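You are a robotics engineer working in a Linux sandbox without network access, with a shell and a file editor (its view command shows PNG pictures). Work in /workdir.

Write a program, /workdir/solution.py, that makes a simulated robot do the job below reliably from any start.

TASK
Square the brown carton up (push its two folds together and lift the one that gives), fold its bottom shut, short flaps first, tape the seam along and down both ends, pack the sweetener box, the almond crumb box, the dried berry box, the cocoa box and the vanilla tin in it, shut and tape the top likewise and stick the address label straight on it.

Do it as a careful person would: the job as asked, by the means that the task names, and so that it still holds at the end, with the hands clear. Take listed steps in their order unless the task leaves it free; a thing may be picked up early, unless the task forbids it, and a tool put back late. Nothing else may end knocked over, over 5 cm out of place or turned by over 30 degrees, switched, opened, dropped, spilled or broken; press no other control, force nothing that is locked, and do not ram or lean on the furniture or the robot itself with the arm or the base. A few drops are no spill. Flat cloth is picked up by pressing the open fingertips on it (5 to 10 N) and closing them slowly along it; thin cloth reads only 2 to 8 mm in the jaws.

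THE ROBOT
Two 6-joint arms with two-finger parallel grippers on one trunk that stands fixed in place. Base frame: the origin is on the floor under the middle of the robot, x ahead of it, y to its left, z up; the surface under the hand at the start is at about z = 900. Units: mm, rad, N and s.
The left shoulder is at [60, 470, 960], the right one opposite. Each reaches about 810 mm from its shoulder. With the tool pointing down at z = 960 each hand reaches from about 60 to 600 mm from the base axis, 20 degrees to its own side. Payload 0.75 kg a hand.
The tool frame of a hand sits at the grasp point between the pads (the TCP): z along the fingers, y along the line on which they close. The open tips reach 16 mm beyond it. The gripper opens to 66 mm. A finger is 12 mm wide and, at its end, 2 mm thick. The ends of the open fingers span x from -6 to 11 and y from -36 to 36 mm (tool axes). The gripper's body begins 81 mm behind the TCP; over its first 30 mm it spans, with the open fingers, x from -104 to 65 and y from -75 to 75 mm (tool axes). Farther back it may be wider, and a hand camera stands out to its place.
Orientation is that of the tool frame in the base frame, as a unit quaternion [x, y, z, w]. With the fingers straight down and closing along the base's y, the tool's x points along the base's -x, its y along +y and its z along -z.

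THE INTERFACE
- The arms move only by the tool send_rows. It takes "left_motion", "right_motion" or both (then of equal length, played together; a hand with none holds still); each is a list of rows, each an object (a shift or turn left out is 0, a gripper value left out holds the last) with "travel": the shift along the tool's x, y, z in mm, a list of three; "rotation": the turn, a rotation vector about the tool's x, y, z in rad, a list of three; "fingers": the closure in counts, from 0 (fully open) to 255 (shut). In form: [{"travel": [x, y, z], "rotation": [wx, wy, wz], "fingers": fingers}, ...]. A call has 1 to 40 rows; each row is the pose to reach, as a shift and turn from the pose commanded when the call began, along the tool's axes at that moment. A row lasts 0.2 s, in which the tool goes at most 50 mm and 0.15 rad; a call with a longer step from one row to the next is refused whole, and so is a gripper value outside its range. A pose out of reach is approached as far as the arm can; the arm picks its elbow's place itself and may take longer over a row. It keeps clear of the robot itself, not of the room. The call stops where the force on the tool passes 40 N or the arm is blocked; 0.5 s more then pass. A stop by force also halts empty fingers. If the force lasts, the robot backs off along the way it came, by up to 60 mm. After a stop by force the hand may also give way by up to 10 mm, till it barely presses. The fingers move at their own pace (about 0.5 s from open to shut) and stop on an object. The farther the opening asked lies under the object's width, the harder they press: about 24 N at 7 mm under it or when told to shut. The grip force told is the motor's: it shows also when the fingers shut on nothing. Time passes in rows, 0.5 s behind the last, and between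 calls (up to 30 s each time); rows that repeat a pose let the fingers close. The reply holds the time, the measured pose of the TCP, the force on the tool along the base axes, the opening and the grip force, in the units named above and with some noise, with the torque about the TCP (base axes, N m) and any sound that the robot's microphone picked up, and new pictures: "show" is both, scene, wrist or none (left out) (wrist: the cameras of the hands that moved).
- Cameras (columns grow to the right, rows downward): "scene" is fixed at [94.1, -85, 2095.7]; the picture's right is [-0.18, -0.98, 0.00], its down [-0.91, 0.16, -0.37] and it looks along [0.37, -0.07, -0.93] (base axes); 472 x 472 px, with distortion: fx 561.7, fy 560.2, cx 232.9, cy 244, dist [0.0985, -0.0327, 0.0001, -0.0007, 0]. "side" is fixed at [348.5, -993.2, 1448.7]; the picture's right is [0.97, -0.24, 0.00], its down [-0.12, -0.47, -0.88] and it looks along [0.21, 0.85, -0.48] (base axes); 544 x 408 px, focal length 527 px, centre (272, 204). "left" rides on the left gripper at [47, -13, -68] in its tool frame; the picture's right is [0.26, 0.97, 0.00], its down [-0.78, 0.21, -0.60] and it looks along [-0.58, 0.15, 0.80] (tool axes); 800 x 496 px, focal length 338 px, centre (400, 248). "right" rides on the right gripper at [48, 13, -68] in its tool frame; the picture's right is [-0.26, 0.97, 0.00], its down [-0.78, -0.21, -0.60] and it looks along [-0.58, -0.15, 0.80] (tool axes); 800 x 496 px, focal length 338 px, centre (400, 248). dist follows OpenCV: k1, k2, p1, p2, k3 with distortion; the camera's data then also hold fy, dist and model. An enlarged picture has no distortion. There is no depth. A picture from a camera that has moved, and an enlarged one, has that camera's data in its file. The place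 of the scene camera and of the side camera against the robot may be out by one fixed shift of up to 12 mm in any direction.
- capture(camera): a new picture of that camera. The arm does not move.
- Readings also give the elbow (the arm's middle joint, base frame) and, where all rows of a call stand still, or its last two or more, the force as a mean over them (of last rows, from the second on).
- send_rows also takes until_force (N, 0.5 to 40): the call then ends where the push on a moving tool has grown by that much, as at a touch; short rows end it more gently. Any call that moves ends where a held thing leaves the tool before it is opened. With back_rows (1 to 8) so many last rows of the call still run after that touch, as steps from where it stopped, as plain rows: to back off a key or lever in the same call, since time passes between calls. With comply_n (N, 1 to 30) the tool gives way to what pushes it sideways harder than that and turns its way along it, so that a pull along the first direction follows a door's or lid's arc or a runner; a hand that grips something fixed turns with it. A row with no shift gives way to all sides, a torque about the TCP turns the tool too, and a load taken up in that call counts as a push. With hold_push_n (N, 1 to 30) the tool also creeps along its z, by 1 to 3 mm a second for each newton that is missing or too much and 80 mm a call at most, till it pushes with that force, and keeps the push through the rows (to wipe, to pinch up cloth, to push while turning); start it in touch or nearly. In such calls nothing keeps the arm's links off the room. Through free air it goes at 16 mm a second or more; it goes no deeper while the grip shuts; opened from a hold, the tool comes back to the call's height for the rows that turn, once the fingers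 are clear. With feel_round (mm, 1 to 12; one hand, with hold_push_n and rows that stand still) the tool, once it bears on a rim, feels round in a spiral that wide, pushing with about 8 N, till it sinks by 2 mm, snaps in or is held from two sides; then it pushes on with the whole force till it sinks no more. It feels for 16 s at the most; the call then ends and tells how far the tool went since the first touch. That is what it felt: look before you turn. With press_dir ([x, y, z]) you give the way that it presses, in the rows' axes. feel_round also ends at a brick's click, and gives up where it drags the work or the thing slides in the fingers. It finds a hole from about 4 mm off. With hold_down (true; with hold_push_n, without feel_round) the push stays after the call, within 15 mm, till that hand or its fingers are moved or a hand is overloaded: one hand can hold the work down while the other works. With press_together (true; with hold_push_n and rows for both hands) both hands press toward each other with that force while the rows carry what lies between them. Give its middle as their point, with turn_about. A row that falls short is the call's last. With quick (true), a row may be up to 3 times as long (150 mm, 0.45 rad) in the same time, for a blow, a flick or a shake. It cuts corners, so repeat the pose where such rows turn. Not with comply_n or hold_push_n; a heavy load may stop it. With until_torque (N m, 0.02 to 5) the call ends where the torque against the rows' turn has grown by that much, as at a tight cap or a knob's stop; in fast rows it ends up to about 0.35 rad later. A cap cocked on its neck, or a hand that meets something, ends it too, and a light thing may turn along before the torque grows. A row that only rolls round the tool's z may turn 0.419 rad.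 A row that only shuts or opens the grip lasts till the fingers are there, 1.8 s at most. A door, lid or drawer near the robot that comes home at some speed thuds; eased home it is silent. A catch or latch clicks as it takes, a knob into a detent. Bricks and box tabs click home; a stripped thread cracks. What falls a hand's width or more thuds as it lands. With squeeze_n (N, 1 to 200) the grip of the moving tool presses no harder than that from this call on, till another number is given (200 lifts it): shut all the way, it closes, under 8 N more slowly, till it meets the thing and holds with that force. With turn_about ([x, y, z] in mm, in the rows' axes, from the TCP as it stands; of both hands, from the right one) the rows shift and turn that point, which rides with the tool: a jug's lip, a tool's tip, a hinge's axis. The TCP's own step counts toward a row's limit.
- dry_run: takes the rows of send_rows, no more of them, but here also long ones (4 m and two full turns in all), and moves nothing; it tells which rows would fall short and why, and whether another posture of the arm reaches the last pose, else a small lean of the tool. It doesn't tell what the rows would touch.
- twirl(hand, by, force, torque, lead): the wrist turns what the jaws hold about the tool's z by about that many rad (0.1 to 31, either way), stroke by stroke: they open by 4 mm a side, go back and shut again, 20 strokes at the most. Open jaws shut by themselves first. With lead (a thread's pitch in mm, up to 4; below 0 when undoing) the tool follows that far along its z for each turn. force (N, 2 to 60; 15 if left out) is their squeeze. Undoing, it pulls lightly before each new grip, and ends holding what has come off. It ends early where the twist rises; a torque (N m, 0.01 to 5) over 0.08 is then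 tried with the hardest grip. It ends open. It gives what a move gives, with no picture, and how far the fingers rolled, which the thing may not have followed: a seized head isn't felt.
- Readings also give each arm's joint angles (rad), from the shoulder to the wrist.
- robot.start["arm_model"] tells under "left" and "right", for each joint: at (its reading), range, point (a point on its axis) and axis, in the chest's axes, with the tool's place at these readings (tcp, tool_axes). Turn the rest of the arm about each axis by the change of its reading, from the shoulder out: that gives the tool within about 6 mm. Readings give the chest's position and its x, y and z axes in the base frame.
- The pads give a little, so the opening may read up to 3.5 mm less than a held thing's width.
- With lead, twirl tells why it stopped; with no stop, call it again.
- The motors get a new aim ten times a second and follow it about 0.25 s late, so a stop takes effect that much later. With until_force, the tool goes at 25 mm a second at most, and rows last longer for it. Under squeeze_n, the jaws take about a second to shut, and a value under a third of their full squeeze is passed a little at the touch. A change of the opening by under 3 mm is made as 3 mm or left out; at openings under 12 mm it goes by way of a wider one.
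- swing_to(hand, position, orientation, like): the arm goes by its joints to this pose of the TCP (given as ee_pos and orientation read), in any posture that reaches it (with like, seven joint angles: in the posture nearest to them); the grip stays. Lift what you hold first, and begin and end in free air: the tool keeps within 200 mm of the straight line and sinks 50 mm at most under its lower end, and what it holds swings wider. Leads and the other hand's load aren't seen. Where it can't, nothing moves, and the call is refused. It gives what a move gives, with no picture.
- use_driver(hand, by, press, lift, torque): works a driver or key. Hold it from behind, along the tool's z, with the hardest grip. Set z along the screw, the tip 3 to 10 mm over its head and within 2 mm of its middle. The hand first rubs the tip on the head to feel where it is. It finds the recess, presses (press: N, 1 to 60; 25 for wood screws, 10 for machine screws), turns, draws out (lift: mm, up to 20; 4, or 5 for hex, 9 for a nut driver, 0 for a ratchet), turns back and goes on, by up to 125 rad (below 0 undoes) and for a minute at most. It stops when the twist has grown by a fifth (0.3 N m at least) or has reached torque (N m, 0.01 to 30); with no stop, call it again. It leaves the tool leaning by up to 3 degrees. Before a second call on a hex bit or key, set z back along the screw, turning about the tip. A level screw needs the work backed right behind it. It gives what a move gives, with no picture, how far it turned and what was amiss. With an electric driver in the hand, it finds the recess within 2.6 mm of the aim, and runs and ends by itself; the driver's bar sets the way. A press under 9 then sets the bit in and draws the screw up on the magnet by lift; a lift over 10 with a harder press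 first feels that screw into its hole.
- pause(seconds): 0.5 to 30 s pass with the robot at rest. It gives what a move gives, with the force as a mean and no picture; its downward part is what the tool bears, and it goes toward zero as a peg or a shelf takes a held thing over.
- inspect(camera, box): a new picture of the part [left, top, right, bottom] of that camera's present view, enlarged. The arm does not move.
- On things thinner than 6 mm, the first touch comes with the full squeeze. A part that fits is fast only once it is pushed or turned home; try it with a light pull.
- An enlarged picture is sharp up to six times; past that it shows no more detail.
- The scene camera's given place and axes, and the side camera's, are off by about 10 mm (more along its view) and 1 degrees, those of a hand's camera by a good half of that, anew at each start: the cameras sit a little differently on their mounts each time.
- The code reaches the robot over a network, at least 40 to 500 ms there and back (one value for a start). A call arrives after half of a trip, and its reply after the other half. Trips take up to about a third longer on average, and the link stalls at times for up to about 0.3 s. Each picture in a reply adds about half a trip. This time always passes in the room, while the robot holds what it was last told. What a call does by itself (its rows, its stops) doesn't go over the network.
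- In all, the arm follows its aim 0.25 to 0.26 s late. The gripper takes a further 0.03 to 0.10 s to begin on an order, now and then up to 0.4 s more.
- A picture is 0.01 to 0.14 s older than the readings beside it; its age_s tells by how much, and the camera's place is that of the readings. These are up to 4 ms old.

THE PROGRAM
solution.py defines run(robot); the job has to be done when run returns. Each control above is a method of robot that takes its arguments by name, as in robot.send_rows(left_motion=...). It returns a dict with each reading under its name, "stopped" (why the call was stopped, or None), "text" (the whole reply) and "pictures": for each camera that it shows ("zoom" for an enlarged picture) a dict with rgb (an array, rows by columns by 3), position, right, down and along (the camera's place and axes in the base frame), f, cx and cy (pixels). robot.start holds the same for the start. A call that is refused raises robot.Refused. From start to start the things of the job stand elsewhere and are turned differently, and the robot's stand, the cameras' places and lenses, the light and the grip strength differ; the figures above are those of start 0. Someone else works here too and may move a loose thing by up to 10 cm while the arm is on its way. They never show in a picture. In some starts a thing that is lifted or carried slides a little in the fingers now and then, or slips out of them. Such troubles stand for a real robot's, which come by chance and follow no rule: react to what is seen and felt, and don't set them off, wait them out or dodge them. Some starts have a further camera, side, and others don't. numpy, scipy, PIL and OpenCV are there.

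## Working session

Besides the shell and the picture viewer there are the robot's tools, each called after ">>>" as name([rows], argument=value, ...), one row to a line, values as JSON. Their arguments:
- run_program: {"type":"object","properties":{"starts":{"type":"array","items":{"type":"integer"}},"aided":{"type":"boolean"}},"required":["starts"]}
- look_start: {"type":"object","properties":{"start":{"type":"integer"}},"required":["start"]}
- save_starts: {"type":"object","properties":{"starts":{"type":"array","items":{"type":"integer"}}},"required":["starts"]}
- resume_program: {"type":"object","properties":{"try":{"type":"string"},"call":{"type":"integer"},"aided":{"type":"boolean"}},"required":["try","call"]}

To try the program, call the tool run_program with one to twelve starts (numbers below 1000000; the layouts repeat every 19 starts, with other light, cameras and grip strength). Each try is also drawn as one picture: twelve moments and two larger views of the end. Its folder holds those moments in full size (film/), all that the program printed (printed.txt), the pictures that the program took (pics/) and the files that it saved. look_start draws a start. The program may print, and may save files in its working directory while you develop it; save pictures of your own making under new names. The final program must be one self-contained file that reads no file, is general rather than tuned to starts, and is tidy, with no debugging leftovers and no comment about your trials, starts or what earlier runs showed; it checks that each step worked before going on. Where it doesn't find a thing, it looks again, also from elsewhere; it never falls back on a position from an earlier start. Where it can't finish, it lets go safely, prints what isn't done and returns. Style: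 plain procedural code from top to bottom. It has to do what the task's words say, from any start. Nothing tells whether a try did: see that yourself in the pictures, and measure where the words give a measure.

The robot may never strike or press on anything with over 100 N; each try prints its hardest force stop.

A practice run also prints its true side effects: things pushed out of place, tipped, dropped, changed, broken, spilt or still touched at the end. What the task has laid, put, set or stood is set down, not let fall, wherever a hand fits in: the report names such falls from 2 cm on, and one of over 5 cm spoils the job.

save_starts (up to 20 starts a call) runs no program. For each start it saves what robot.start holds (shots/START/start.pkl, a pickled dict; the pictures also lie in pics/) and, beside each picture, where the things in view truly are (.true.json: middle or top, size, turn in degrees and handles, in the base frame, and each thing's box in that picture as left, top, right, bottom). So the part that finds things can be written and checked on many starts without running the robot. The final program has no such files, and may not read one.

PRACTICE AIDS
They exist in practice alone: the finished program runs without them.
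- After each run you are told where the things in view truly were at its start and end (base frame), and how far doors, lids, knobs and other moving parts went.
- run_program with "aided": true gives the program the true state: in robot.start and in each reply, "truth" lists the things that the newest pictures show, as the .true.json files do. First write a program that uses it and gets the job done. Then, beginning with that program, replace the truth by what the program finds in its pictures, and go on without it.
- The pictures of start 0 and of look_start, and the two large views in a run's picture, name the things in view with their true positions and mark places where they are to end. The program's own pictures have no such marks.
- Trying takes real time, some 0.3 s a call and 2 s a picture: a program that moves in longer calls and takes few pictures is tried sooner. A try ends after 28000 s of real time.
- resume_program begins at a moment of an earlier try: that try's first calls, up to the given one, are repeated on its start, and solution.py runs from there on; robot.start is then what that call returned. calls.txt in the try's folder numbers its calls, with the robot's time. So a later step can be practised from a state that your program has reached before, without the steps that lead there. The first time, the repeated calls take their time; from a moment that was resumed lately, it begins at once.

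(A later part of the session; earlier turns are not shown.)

>>> run_program(starts=[19,25,26,27,29,20,23], aided=true)

```text
start 19: the program ran to its end; ended at 226 s after 110 calls; force stops 0; side effects: none; picture: runs/088_start19/film.png
truly, at the start (base frame, mm): brown carton middle [514.0, -238.0, 902.0], turned -83.0 degrees; sweetener box middle [610.0, 70.0, 932.0], turned -90.0 degrees; brown carton inside top [473.0, -243.0, 976.0], turned -83.0 degrees; almond crumb box middle [610.0, -10.0, 932.0], turned -90.0 degrees; dried berry box middle [435.0, 125.0, 931.0], turned -90.0 degrees; cocoa box middle [435.0, 215.0, 931.0], turned -90.0 degrees; vanilla tin middle [450.0, 30.0, 934.0], turned -90.0 degrees; address label middle [571.0, 200.0, 989.0], turned -90.0 degrees; brown carton left bottom flap middle [430.0, -216.0, 908.0], turned to 0.0 degrees (shut 90.0, open 0.0); brown carton front bottom flap middle [430.0, -248.0, 902.0], turned to 0.0 degrees (shut 90.0, open 0.0); brown carton left wall middle [511.0, -206.0, 908.0], turned to 2.0 degrees (shut 90.0, open 0.0); brown carton back bottom flap middle [447.0, -392.0, 911.0], turned to 0.0 degrees (shut 90.0, open 0.0); brown carton left top flap middle [591.0, -197.0, 908.0], turned to 0.0 degrees (shut 90.0, open 0.0); brown carton right bottom flap middle [455.0, -424.0, 904.0], turned to -0.0 degrees (shut 90.0, open 0.0); brown carton front top flap middle [599.0, -228.0, 902.0], turned to 0.0 degrees (shut 90.0, open 0.0); pastry board middle [520.0, 115.0, 907.0], turned -90.0 degrees
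truly, at the end (base frame, mm): brown carton middle [517.0, -236.0, 902.0], turned -83.0 degrees; sweetener box middle [610.0, 70.0, 932.0], turned -90.0 degrees; brown carton inside top [475.0, -242.0, 976.0], turned -83.0 degrees; almond crumb box middle [610.0, -10.0, 932.0], turned -90.0 degrees; dried berry box middle [435.0, 125.0, 931.0], turned -90.0 degrees; cocoa box middle [435.0, 215.0, 931.0], turned -90.0 degrees; vanilla tin middle [450.0, 30.0, 934.0], turned -90.0 degrees; address label middle [571.0, 200.0, 989.0], turned -90.0 degrees; brown carton right bottom flap middle [460.0, -423.0, 904.0], turned to 0.1 degrees (shut 90.0, open 0.0); brown carton back bottom flap middle [452.0, -391.0, 911.0], turned to 0.0 degrees (shut 90.0, open 0.0); red tape gun middle [518.0, -576.0, 929.0], turned -4.0 degrees
truly, parts that move: brown carton left bottom flap turns from 90 (shut) to 0 (open) degrees: 0 at the start, 0 to 0 on the way, 0 at the end; brown carton front bottom flap turns from 90 (shut) to 0 (open) degrees: 0 at the start, 0 to 0 on the way, 0 at the end; brown carton left wall turns from 90 (shut) to 0 (open) degrees: 2 at the start, 2 to 2 on the way, 2 at the end; brown carton back bottom flap turns from 90 (shut) to 0 (open) degrees: 0 at the start, 0 to 0 on the way, 0 at the end; brown carton left top flap turns from 90 (shut) to 0 (open) degrees: 0 at the start, 0 to 0 on the way, 0 at the end; brown carton right bottom flap turns from 90 (shut) to 0 (open) degrees: -0 at the start, -0 to 0.1 on the way, 0.1 at the end; brown carton front top flap turns from 90 (shut) to 0 (open) degrees: 0 at the start, 0 to 0 on the way, 0 at the end; brown carton back wall turns from 90 (shut) to 0 (open) degrees: 178 at the start, 178 to 178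 on the way, 178 at the end

start 25: the program ran to its end; ended at 263 s after 127 calls; force stops 0; side effects: none; picture: runs/088_start25/film.png
truly, at the start (base frame, mm): brown carton middle [412.0, -75.0, 902.0], turned -95.0 degrees; sweetener box middle [560.0, 220.0, 932.0], turned -90.0 degrees; brown carton inside top [370.0, -71.0, 976.0], turned -95.0 degrees; almond crumb box middle [560.0, 140.0, 932.0], turned -90.0 degrees; dried berry box middle [385.0, 275.0, 931.0], turned -90.0 degrees; cocoa box middle [385.0, 365.0, 931.0], turned -90.0 degrees; vanilla tin middle [400.0, 180.0, 934.0], turned -90.0 degrees; address label middle [521.0, 350.0, 989.0], turned -90.0 degrees; brown carton left bottom flap middle [334.0, -35.0, 908.0], turned to 0.0 degrees (shut 90.0, open 0.0); brown carton front bottom flap middle [328.0, -68.0, 902.0], turned to 0.0 degrees (shut 90.0, open 0.0); brown carton left wall middle [415.0, -43.0, 908.0], turned to 2.0 degrees (shut 90.0, open 0.0); brown carton back bottom flap middle [315.0, -212.0, 911.0], turned to 0.0 degrees (shut 90.0, open 0.0); brown carton right bottom flap middle [316.0, -245.0, 904.0], turned to -0.0 degrees (shut 90.0, open 0.0); brown carton back wall middle [400.0, -219.0, 911.0], turned to 178.0 degrees (shut 90.0, open 0.0); brown carton left top flap middle [496.0, -50.0, 908.0], turned to 0.0 degrees (shut 90.0, open 0.0); brown carton right wall middle [397.0, -252.0, 904.0], turned to 2.0 degrees (shut 90.0, open 0.0)
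truly, at the end (base frame, mm): brown carton middle [415.0, -72.0, 902.0], turned -95.0 degrees; sweetener box middle [560.0, 220.0, 932.0], turned -90.0 degrees; brown carton inside top [373.0, -69.0, 976.0], turned -95.0 degrees; almond crumb box middle [560.0, 140.0, 932.0], turned -90.0 degrees; dried berry box middle [385.0, 275.0, 931.0], turned -90.0 degrees; cocoa box middle [385.0, 365.0, 931.0], turned -90.0 degrees; vanilla tin middle [400.0, 180.0, 934.0], turned -90.0 degrees; address label middle [521.0, 350.0, 989.0], turned -90.0 degrees; red tape gun middle [467.0, -423.0, 929.0], turned 0.0 degrees; brown carton right bottom flap middle [319.0, -242.0, 904.0], turned to 0.1 degrees (shut 90.0, open 0.0)
truly, parts that move: brown carton left bottom flap turns from 90 (shut) to 0 (open) degrees: 0 at the start, 0 to 0 on the way, 0 at the end; brown carton front bottom flap turns from 90 (shut) to 0 (open) degrees: 0 at the start, 0 to 0 on the way, 0 at the end; brown carton left wall turns from 90 (shut) to 0 (open) degrees: 2 at the start, 2 to 2 on the way, 2 at the end; brown carton back bottom flap turns from 90 (shut) to 0 (open) degrees: 0 at the start, 0 to 0 on the way, 0 at the end; brown carton right bottom flap turns from 90 (shut) to 0 (open) degrees: -0 at the start, -0 to 0.1 on the way, 0.1 at the end; brown carton back wall turns from 90 (shut) to 0 (open) degrees: 178 at the start, 178 to 178 on the way, 178 at the end; brown carton left top flap turns from 90 (shut) to 0 (open) degrees: 0 at the start, 0 to 0 on the way, 0 at the end; brown carton right wall turns from 90 (shut) to 0 (open) degrees: 2 at the start, 2 to 2 on the way, 2 at the end

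start 26: the program ran to its end; ended at 223 s after 107 calls; force stops 0; side effects: none; picture: runs/088_start26/film.png
truly, at the start (base frame, mm): brown carton middle [412.0, -304.0, 902.0], turned -60.0 degrees; sweetener box middle [560.0, 20.0, 932.0], turned -90.0 degrees; brown carton inside top [375.0, -325.0, 976.0], turned -60.0 degrees; almond crumb box middle [560.0, -60.0, 932.0], turned -90.0 degrees; dried berry box middle [385.0, 75.0, 931.0], turned -90.0 degrees; cocoa box middle [385.0, 165.0, 931.0], turned -90.0 degrees; vanilla tin middle [400.0, -20.0, 934.0], turned -90.0 degrees; address label middle [521.0, 150.0, 989.0], turned -90.0 degrees; brown carton left bottom flap middle [325.0, -316.0, 908.0], turned to 0.0 degrees (shut 90.0, open 0.0); brown carton left wall middle [395.0, -276.0, 908.0], turned to 2.0 degrees (shut 90.0, open 0.0); brown carton front bottom flap middle [338.0, -346.0, 902.0], turned to 0.0 degrees (shut 90.0, open 0.0); brown carton left top flap middle [466.0, -235.0, 908.0], turned to 0.0 degrees (shut 90.0, open 0.0); beater middle [656.0, 659.0, 1045.0], turned 1.0 degrees; brown carton front top flap middle [486.0, -262.0, 902.0], turned to 0.0 degrees (shut 90.0, open 0.0); brown carton back bottom flap middle [409.0, -472.0, 911.0], turned to 0.0 degrees (shut 90.0, open 0.0); brown carton back wall middle [483.0, -430.0, 911.0], turned to 178.0 degrees (shut 90.0, open 0.0)
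truly, at the end (base frame, mm): sweetener box middle [560.0, 20.0, 932.0], turned -90.0 degrees; brown carton inside top [380.0, -322.0, 976.0], turned -61.0 degrees; almond crumb box middle [560.0, -60.0, 932.0], turned -90.0 degrees; dried berry box middle [385.0, 75.0, 931.0], turned -90.0 degrees; cocoa box middle [385.0, 165.0, 931.0], turned -90.0 degrees; vanilla tin middle [485.0, 28.0, 934.0], turned -89.0 degrees; address label middle [521.0, 150.0, 989.0], turned -90.0 degrees; brown carton back bottom flap middle [413.0, -469.0, 911.0], turned to 0.0 degrees (shut 90.0, open 0.0); brown carton right bottom flap middle [432.0, -496.0, 904.0], turned to 0.1 degrees (shut 90.0, open 0.0); brown carton front bottom flap middle [343.0, -343.0, 902.0], turned to 0.0 degrees (shut 90.0, open 0.0); brown carton left bottom flap middle [330.0, -312.0, 908.0], turned to 0.0 degrees (shut 90.0, open 0.0); red tape gun middle [469.0, -619.0, 929.0], turned 4.0 degrees; brown carton back wall middle [487.0, -428.0, 911.0], turned to 178.0 degrees (shut 90.0, open 0.0); brown carton left wall middle [401.0, -273.0, 908.0], turned to 2.0 degrees (shut 90.0, open 0.0)
truly, parts that move: brown carton left bottom flap turns from 90 (shut) to 0 (open) degrees: 0 at the start, 0 to 0 on the way, 0 at the end; brown carton left wall turns from 90 (shut) to 0 (open) degrees: 2 at the start, 2 to 2 on the way, 2 at the end; brown carton front bottom flap turns from 90 (shut) to 0 (open) degrees: 0 at the start, 0 to 0 on the way, 0 at the end; brown carton left top flap turns from 90 (shut) to 0 (open) degrees: 0 at the start, 0 to 0 on the way, 0 at the end; brown carton front top flap turns from 90 (shut) to 0 (open) degrees: 0 at the start, 0 to 0 on the way, 0 at the end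; brown carton back bottom flap turns from 90 (shut) to 0 (open) degrees: 0 at the start, 0 to 0 on the way, 0 at the end; brown carton back wall turns from 90 (shut) to 0 (open) degrees: 178 at the start, 178 to 178 on the way, 178 at the end; brown carton right bottom flap turns from 90 (shut) to 0 (open) degrees: -0 at the start, -0 to 0.1 on the way, 0.1 at the end

start 27: the program ran to its end; ended at 205 s after 105 calls; force stops 0; side effects: none; picture: runs/088_start27/film.png
truly, at the start (base frame, mm): brown carton middle [494.0, -268.0, 902.0], turned -84.0 degrees; sweetener box middle [530.0, 5.0, 932.0], turned -91.0 degrees; brown carton inside top [452.0, -273.0, 976.0], turned -84.0 degrees; almond crumb box middle [529.0, -75.0, 932.0], turned -91.0 degrees; dried berry box middle [356.0, 62.0, 931.0], turned -91.0 degrees; cocoa box middle [357.0, 152.0, 931.0], turned -91.0 degrees; vanilla tin middle [370.0, -33.0, 934.0], turned -91.0 degrees; address label middle [493.0, 135.0, 989.0], turned -91.0 degrees; brown carton left bottom flap middle [410.0, -244.0, 908.0], turned to 0.0 degrees (shut 90.0, open 0.0); brown carton front bottom flap middle [409.0, -277.0, 902.0], turned to 0.0 degrees (shut 90.0, open 0.0); pastry board middle [441.0, 51.0, 907.0], turned -91.0 degrees; brown carton left wall middle [491.0, -236.0, 908.0], turned to 2.0 degrees (shut 90.0, open 0.0); label feeder middle [519.0, 135.0, 951.0], turned -91.0 degrees; brown carton back bottom flap middle [424.0, -421.0, 911.0], turned to 0.0 degrees (shut 90.0, open 0.0); brown carton left top flap middle [572.0, -227.0, 908.0], turned to 0.0 degrees (shut 90.0, open 0.0); brown carton front top flap middle [579.0, -259.0, 902.0], turned to 0.0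 degrees (shut 90.0, open 0.0)
truly, at the end (base frame, mm): sweetener box middle [530.0, 5.0, 932.0], turned -91.0 degrees; brown carton inside top [457.0, -270.0, 976.0], turned -84.0 degrees; almond crumb box middle [529.0, -75.0, 932.0], turned -91.0 degrees; dried berry box middle [356.0, 62.0, 931.0], turned -91.0 degrees; cocoa box middle [357.0, 152.0, 931.0], turned -91.0 degrees; vanilla tin middle [370.0, -33.0, 934.0], turned -91.0 degrees; address label middle [493.0, 135.0, 989.0], turned -91.0 degrees; brown carton right bottom flap middle [437.0, -451.0, 904.0], turned to 0.1 degrees (shut 90.0, open 0.0); brown carton back bottom flap middle [430.0, -419.0, 911.0], turned to 0.0 degrees (shut 90.0, open 0.0); red tape gun middle [464.0, -636.0, 929.0], turned -2.0 degrees; brown carton right wall middle [518.0, -442.0, 904.0], turned to 2.0 degrees (shut 90.0, open 0.0); brown carton back wall middle [514.0, -410.0, 911.0], turned to 178.0 degrees (shut 90.0, open 0.0); brown carton front bottom flap middle [415.0, -274.0, 902.0], turned to 0.0 degrees (shut 90.0, open 0.0)
truly, parts that move: brown carton left bottom flap turns from 90 (shut) to 0 (open) degrees: 0 at the start, 0 to 0 on the way, 0 at the end; brown carton front bottom flap turns from 90 (shut) to 0 (open) degrees: 0 at the start, 0 to 0 on the way, 0 at the end; brown carton left wall turns from 90 (shut) to 0 (open) degrees: 2 at the start, 2 to 2 on the way, 2 at the end; brown carton back bottom flap turns from 90 (shut) to 0 (open) degrees: 0 at the start, 0 to 0 on the way, 0 at the end; brown carton left top flap turns from 90 (shut) to 0 (open) degrees: 0 at the start, 0 to 0 on the way, 0 at the end; brown carton front top flap turns from 90 (shut) to 0 (open) degrees: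 0 at the start, 0 to 0 on the way, 0 at the end; brown carton right bottom flap turns from 90 (shut) to 0 (open) degrees: -0 at the start, -0 to 0.1 on the way, 0.1 at the end; brown carton right wall turns from 90 (shut) to 0 (open) degrees: 2 at the start, 2 to 2 on the way, 2 at the end

start 29: the program ran to its end; ended at 257 s after 130 calls; force stops 0; side effects: none; picture: runs/088_start29/film.png
truly, at the start (base frame, mm): brown carton middle [417.0, -149.0, 902.0], turned -79.0 degrees; sweetener box middle [560.0, 120.0, 932.0], turned -90.0 degrees; brown carton inside top [376.0, -157.0, 976.0], turned -79.0 degrees; almond crumb box middle [560.0, 40.0, 932.0], turned -90.0 degrees; dried berry box middle [385.0, 175.0, 931.0], turned -90.0 degrees; cocoa box middle [385.0, 265.0, 931.0], turned -90.0 degrees; vanilla tin middle [400.0, 80.0, 934.0], turned -90.0 degrees; address label middle [521.0, 250.0, 989.0], turned -90.0 degrees; brown carton left bottom flap middle [331.0, -132.0, 908.0], turned to 0.0 degrees (shut 90.0, open 0.0); brown carton front bottom flap middle [334.0, -165.0, 902.0], turned to 0.0 degrees (shut 90.0, open 0.0); brown carton left wall middle [411.0, -117.0, 908.0], turned to 2.0 degrees (shut 90.0, open 0.0); pastry board middle [470.0, 165.0, 907.0], turned -90.0 degrees; brown carton left top flap middle [491.0, -101.0, 908.0], turned to 0.0 degrees (shut 90.0, open 0.0); label feeder middle [547.0, 250.0, 951.0], turned -90.0 degrees; brown carton front top flap middle [501.0, -132.0, 902.0], turned to 0.0 degrees (shut 90.0, open 0.0); brown carton back bottom flap middle [362.0, -307.0, 911.0], turned to 0.0 degrees (shut 90.0, open 0.0)
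truly, at the end (base frame, mm): brown carton middle [423.0, -147.0, 902.0], turned -80.0 degrees; sweetener box middle [560.0, 120.0, 932.0], turned -90.0 degrees; brown carton inside top [381.0, -155.0, 976.0], turned -80.0 degrees; almond crumb box middle [560.0, 40.0, 932.0], turned -90.0 degrees; dried berry box middle [385.0, 175.0, 931.0], turned -90.0 degrees; cocoa box middle [385.0, 265.0, 931.0], turned -90.0 degrees; vanilla tin middle [400.0, 80.0, 934.0], turned -90.0 degrees; address label middle [521.0, 250.0, 989.0], turned -90.0 degrees; red tape gun middle [462.0, -518.0, 929.0], turned 1.0 degrees; brown carton right bottom flap middle [375.0, -336.0, 904.0], turned to 0.1 degrees (shut 90.0, open 0.0); brown carton back bottom flap middle [365.0, -305.0, 911.0], turned to 0.0 degrees (shut 90.0, open 0.0); brown carton right wall middle [455.0, -322.0, 904.0], turned to 2.0 degrees (shut 90.0, open 0.0); brown carton back wall middle [449.0, -290.0, 911.0], turned to 178.0 degrees (shut 90.0, open 0.0)
truly, parts that move: brown carton left bottom flap turns from 90 (shut) to 0 (open) degrees: 0 at the start, 0 to 0 on the way, 0 at the end; brown carton front bottom flap turns from 90 (shut) to 0 (open) degrees: 0 at the start, 0 to 0 on the way, 0 at the end; brown carton left wall turns from 90 (shut) to 0 (open) degrees: 2 at the start, 2 to 2 on the way, 2 at the end; brown carton left top flap turns from 90 (shut) to 0 (open) degrees: 0 at the start, 0 to 0 on the way, 0 at the end; brown carton front top flap turns from 90 (shut) to 0 (open) degrees: 0 at the start, 0 to 0 on the way, 0 at the end; brown carton back bottom flap turns from 90 (shut) to 0 (open) degrees: 0 at the start, 0 to 0 on the way, 0 at the end; brown carton right bottom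 flap turns from 90 (shut) to 0 (open) degrees: -0 at the start, -0 to 0.1 on the way, 0.1 at the end; brown carton right wall turns from 90 (shut) to 0 (open) degrees: 2 at the start, 2 to 2 on the way, 2 at the end

start 20: the program crashed; ended at 3 s after 1 calls; force stops 0; side effects: none; picture: runs/088_start20/film.png
truly, at the start (base frame, mm): sweetener box middle [560.0, 20.0, 932.0], turned -90.0 degrees; brown carton inside top [424.0, -230.0, 976.0], turned -109.0 degrees; almond crumb box middle [560.0, -60.0, 932.0], turned -90.0 degrees; dried berry box middle [385.0, 75.0, 931.0], turned -90.0 degrees; cocoa box middle [385.0, 165.0, 931.0], turned -90.0 degrees; vanilla tin middle [400.0, -20.0, 934.0], turned -90.0 degrees; address label middle [521.0, 150.0, 989.0], turned -90.0 degrees; brown carton front bottom flap middle [383.0, -216.0, 902.0], turned to 0.0 degrees (shut 90.0, open 0.0); brown carton left bottom flap middle [398.0, -187.0, 908.0], turned to 0.0 degrees (shut 90.0, open 0.0); brown carton back bottom flap middle [336.0, -353.0, 911.0], turned to 0.0 degrees (shut 90.0, open 0.0); brown carton right bottom flap middle [329.0, -385.0, 904.0], turned to -0.0 degrees (shut 90.0, open 0.0); brown carton left wall middle [474.0, -213.0, 908.0], turned to 2.0 degrees (shut 90.0, open 0.0); brown carton back wall middle [416.0, -381.0, 911.0], turned to 178.0 degrees (shut 90.0, open 0.0); brown carton right wall middle [405.0, -412.0, 904.0], turned to 2.0 degrees (shut 90.0, open 0.0); brown carton left top flap middle [551.0, -240.0, 908.0], turned to 0.0 degrees (shut 90.0, open 0.0); brown carton front top flap middle [544.0, -272.0, 902.0], turned to 0.0 degrees (shut 90.0, open 0.0)
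truly, at the end (base frame, mm): sweetener box middle [560.0, 20.0, 932.0], turned -90.0 degrees; brown carton inside top [424.0, -230.0, 976.0], turned -109.0 degrees; almond crumb box middle [560.0, -60.0, 932.0], turned -90.0 degrees; dried berry box middle [385.0, 75.0, 931.0], turned -90.0 degrees; cocoa box middle [385.0, 165.0, 931.0], turned -90.0 degrees; vanilla tin middle [400.0, -20.0, 934.0], turned -90.0 degrees; address label middle [521.0, 150.0, 989.0], turned -90.0 degrees; brown carton right bottom flap middle [329.0, -385.0, 904.0], turned to -0.0 degrees (shut 90.0, open 0.0); brown carton back bottom flap middle [336.0, -353.0, 911.0], turned to 0.0 degrees (shut 90.0, open 0.0); brown carton right wall middle [405.0, -412.0, 904.0], turned to 2.0 degrees (shut 90.0, open 0.0); brown carton back wall middle [416.0, -381.0, 911.0], turned to 178.0 degrees (shut 90.0, open 0.0); red tape gun middle [464.0, -630.0, 929.0], turned 4.0 degrees; brown carton right top flap middle [482.0, -438.0, 904.0], turned to -0.0 degrees (shut 90.0, open 0.0); brown carton back top flap middle [497.0, -409.0, 911.0], turned to 0.0 degrees (shut 90.0, open 0.0)
truly, parts that move: brown carton front bottom flap turns from 90 (shut) to 0 (open) degrees: 0 at the start, 0 to 0 on the way, 0 at the end; brown carton left bottom flap turns from 90 (shut) to 0 (open) degrees: 0 at the start, 0 to 0 on the way, 0 at the end; brown carton back bottom flap turns from 90 (shut) to 0 (open) degrees: 0 at the start, 0 to 0 on the way, 0 at the end; brown carton right bottom flap turns from 90 (shut) to 0 (open) degrees: -0 at the start, -0 to -0 on the way, -0 at the end; brown carton left wall turns from 90 (shut) to 0 (open) degrees: 2 at the start, 2 to 2 on the way, 2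 at the end; brown carton back wall turns from 90 (shut) to 0 (open) degrees: 178 at the start, 178 to 178 on the way, 178 at the end; brown carton right wall turns from 90 (shut) to 0 (open) degrees: 2 at the start, 2 to 2 on the way, 2 at the end; brown carton left top flap turns from 90 (shut) to 0 (open) degrees: 0 at the start, 0 to 0 on the way, 0 at the end
Traceback (most recent call last):
  File "solution.py", line 1748, in run
    t=T('brown carton'); f=flat_frame(*t['centre'][:2],t['yaw']+90); cam=vec(S['dcams']['scene']['position'])
                                       ~^^^^^^^^^^
TypeError: 'NoneType' object is not subscriptable

start 23: the program crashed; ended at 65 s after 32 calls; force stops 4, the hardest at 51 N; side effects: none; picture: runs/088_start23/film.png
truly, at the start (base frame, mm): brown carton middle [504.0, -224.0, 902.0], turned -106.0 degrees; sweetener box middle [610.0, 70.0, 932.0], turned -90.0 degrees; brown carton inside top [464.0, -212.0, 976.0], turned -106.0 degrees; almond crumb box middle [610.0, -10.0, 932.0], turned -90.0 degrees; dried berry box middle [435.0, 125.0, 931.0], turned -90.0 degrees; cocoa box middle [435.0, 215.0, 931.0], turned -90.0 degrees; vanilla tin middle [450.0, 30.0, 934.0], turned -90.0 degrees; address label middle [571.0, 200.0, 989.0], turned -90.0 degrees; brown carton front bottom flap middle [422.0, -200.0, 902.0], turned to 0.0 degrees (shut 90.0, open 0.0); brown carton left bottom flap middle [435.0, -170.0, 908.0], turned to 0.0 degrees (shut 90.0, open 0.0); brown carton back bottom flap middle [382.0, -340.0, 911.0], turned to 0.0 degrees (shut 90.0, open 0.0); brown carton right bottom flap middle [377.0, -372.0, 904.0], turned to -0.0 degrees (shut 90.0, open 0.0);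 brown carton left wall middle [513.0, -192.0, 908.0], turned to 2.0 degrees (shut 90.0, open 0.0); brown carton back wall middle [464.0, -363.0, 911.0], turned to 178.0 degrees (shut 90.0, open 0.0); brown carton right wall middle [455.0, -395.0, 904.0], turned to 2.0 degrees (shut 90.0, open 0.0); brown carton left top flap middle [591.0, -215.0, 908.0], turned to 0.0 degrees (shut 90.0, open 0.0)
truly, at the end (base frame, mm): brown carton middle [503.0, -222.0, 902.0], turned -104.0 degrees; sweetener box middle [610.0, 70.0, 932.0], turned -90.0 degrees; brown carton inside top [462.0, -211.0, 976.0], turned -104.0 degrees; almond crumb box middle [610.0, -10.0, 932.0], turned -90.0 degrees; dried berry box middle [435.0, 125.0, 931.0], turned -90.0 degrees; cocoa box middle [435.0, 215.0, 931.0], turned -90.0 degrees; vanilla tin middle [450.0, 30.0, 934.0], turned -90.0 degrees; address label middle [571.0, 200.0, 989.0], turned -90.0 degrees; brown carton right bottom flap middle [380.0, -374.0, 904.0], turned to -0.0 degrees (shut 90.0, open 0.0); brown carton back bottom flap middle [385.0, -341.0, 911.0], turned to 0.2 degrees (shut 90.0, open 0.0); brown carton right wall middle [459.0, -394.0, 904.0], turned to 2.0 degrees (shut 90.0, open 0.0); brown carton back wall middle [467.0, -362.0, 911.0], turned to 178.0 degrees (shut 90.0, open 0.0); brown carton front bottom flap middle [421.0, -201.0, 902.0], turned to 0.0 degrees (shut 90.0, open 0.0); brown carton right top flap middle [538.0, -414.0, 904.0], turned to -0.0 degrees (shut 90.0, open 0.0); brown carton back top flap middle [550.0, -383.0, 911.0], turned to 0.0 degrees (shut 90.0, open 0.0); brown carton left bottom flap middle [432.0, -170.0, 908.0], turned to 0.0 degrees (shut 90.0, open 0.0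)
truly, parts that move: brown carton front bottom flap turns from 90 (shut) to 0 (open) degrees: 0 at the start, 0 to 0 on the way, 0 at the end; brown carton left bottom flap turns from 90 (shut) to 0 (open) degrees: 0 at the start, 0 to 0 on the way, 0 at the end; brown carton back bottom flap turns from 90 (shut) to 0 (open) degrees: 0 at the start, 0 to 0.2 on the way, 0.2 at the end; brown carton right bottom flap turns from 90 (shut) to 0 (open) degrees: -0 at the start, -0 to -0 on the way, -0 at the end; brown carton left wall turns from 90 (shut) to 0 (open) degrees: 2 at the start, 2 to 2 on the way, 2 at the end; brown carton back wall turns from 90 (shut) to 0 (open) degrees: 178 at the start, 178 to 178 on the way, 178 at the end; brown carton right wall turns from 90 (shut) to 0 (open) degrees: 2 at the start, 2 to 2 on the way, 2 at the end; brown carton left top flap turns from 90 (shut) to 0 (open) degrees: 0 at the start, 0 to 0 on the way, 0 at the end
ight hand): the force on the tool passed its limit at 51 N (the readings are from after the stop); the commanded pose is now the measured one
  STOP 30 stopped in row 5 (right hand): the force on the tool passed its limit at 48 N (the readings are from after the stop); the commanded pose is now the measured one
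  STOP 31 stopped in row 5 (right hand): the force on the tool passed its limit at 45 N (the readings are from after the stop); the commanded pose is now the measured one
  STOP 32 stopped in row 6 (right hand): the force on the tool passed its limit at 46 N (the readings are from after the stop); the commanded pose is now the measured one
Traceback (most recent call last):
  File "solution.py", line 1762, in run
    swing(**{h:(a[1],a[2],0)}); dev_keep('tip',spots[a[3]],120,hand=h,q=S['read'][h+'_joint angles'])
    ~~~~~^^^^^^^^^^^^^^^^^^^^^
  File "solution.py", line 434, in swing
    move(speed=speed, spin=8.2, **{h: joint_path(h, pose) for h, pose in poses.items()})
    ~~~~^^^^^^^^^^^^^^^^^^^^^^^^^^^^^^^^^^^^^^^^^^^^^^^^^^^^^^^^^^^^^^^^^^^^^^^^^^^^^^^^
  File "solution.py", line 351, in move
    play(paths, keep_trim)
    ~~~~^^^^^^^^^^^^^^^^^^
  File "solution.py", line 315, in play
    return go_on({h: path[place:] for h, path in paths.items()}, reply['stopped'], keep_trim, stops)
  File "solution.py", line 338, in go_on
    play(paths, keep_trim, stops - (not slipped))
    ~~~~^^^^^^^^^^^^^^^^^^^^^^^^^^^^^^^^^^^^^^^^^
  File "solution.py", line 315, in play
    return go_on({h: path[place:] for h, path in paths.items()}, reply['stopped'], keep_trim, stops)
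  File "solution.py", line 338, in go_on
    play(paths, keep_trim, stops - (not slipped))
    ~~~~^^^^^^^^^^^^^^^^^^^^^^^^^^^^^^^^^^^^^^^^^
  File "solution.py", line 315, in play
    return go_on({h: path[place:] for h, path in paths.items()}, reply['stopped'], keep_trim, stops)
  File "solution.py", line 338, in go_on
    play(paths, keep_trim, stops - (not slipped))
    ~~~~^^^^^^^^^^^^^^^^^^^^^^^^^^^^^^^^^^^^^^^^^
  File "solution.py", line 315, in play
    return go_on({h: path[place:] for h, path in paths.items()}, reply['stopped'], keep_trim, stops)
  File "solution.py", line 333, in go_on
    raise Failed('the arm was stopped')
<run_path>.Failed: the arm was stopped
```

```bash
cd /workdir; ls; wc -l src/*.py dev/*.py
```

```text
dev
mont.py
pics
runs
shots
show_truth.py
solution.py
src
start0
   432 src/a_base.py
    71 src/b_world.py
   175 src/c1_pictures.py
   142 src/c2_finding.py
   535 src/d_steps.py
   267 src/e_tape.py
   211 src/f_pack.py
    58 src/g_label.py
     4 dev/c16.py
     7 dev/cams.py
    11 dev/cstat.py
    64 dev/devlib.py
    83 dev/dry.py
    13 dev/e1.py
    13 dev/e10.py
    13 dev/e11.py
    21 dev/e12.py
     7 dev/e13.py
     4 dev/e14.py
    17 dev/e15.py
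     9 dev/e16.py
    13 dev/e17.py
    13 dev/e18.py
    21 dev/e19.py
    16 dev/e2.py
    13 dev/e20.py
    19 dev/e21.py
    13 dev/e22.py
    11 dev/e23.py
    18 dev/e3.py
    12 dev/e4.py
    33 dev/e5.py
    29 dev/e6.py
    20 dev/e7.py
    23 dev/e8.py
    21 dev/e9.py
    36 dev/f1.py
     2 dev/f2.py
    15 dev/fit_k.py
    22 dev/fit_sag.py
    31 dev/g0.py
    50 dev/g1.py
    10 dev/gunerr.py
    22 dev/h1.py
    14 dev/h2.py
     3 dev/h3.py
    15 dev/hm.py
    12 dev/k1.py
    28 dev/k2.py
    26 dev/l1.py
   240 dev/lib.py
   147 dev/lib0.py
    10 dev/mk.py
    32 dev/opt_pack.py
    16 dev/opt_tape.py
    17 dev/orth2.py
    16 dev/ortho.py
    18 dev/r1.py
    28 dev/sim.py
    20 dev/tp.py
    15 dev/tp2.py
    11 dev/tp3.py
    27 dev/tp4.py
    12 dev/tp5.py
    94 dev/truth.py
     1 dev/u.py
     9 dev/vshow.py
    31 dev/vt.py
    21 dev/vt1.py
    23 dev/vt2.py
    11 dev/vt3.py
     7 dev/x1.py
  3524 total
```

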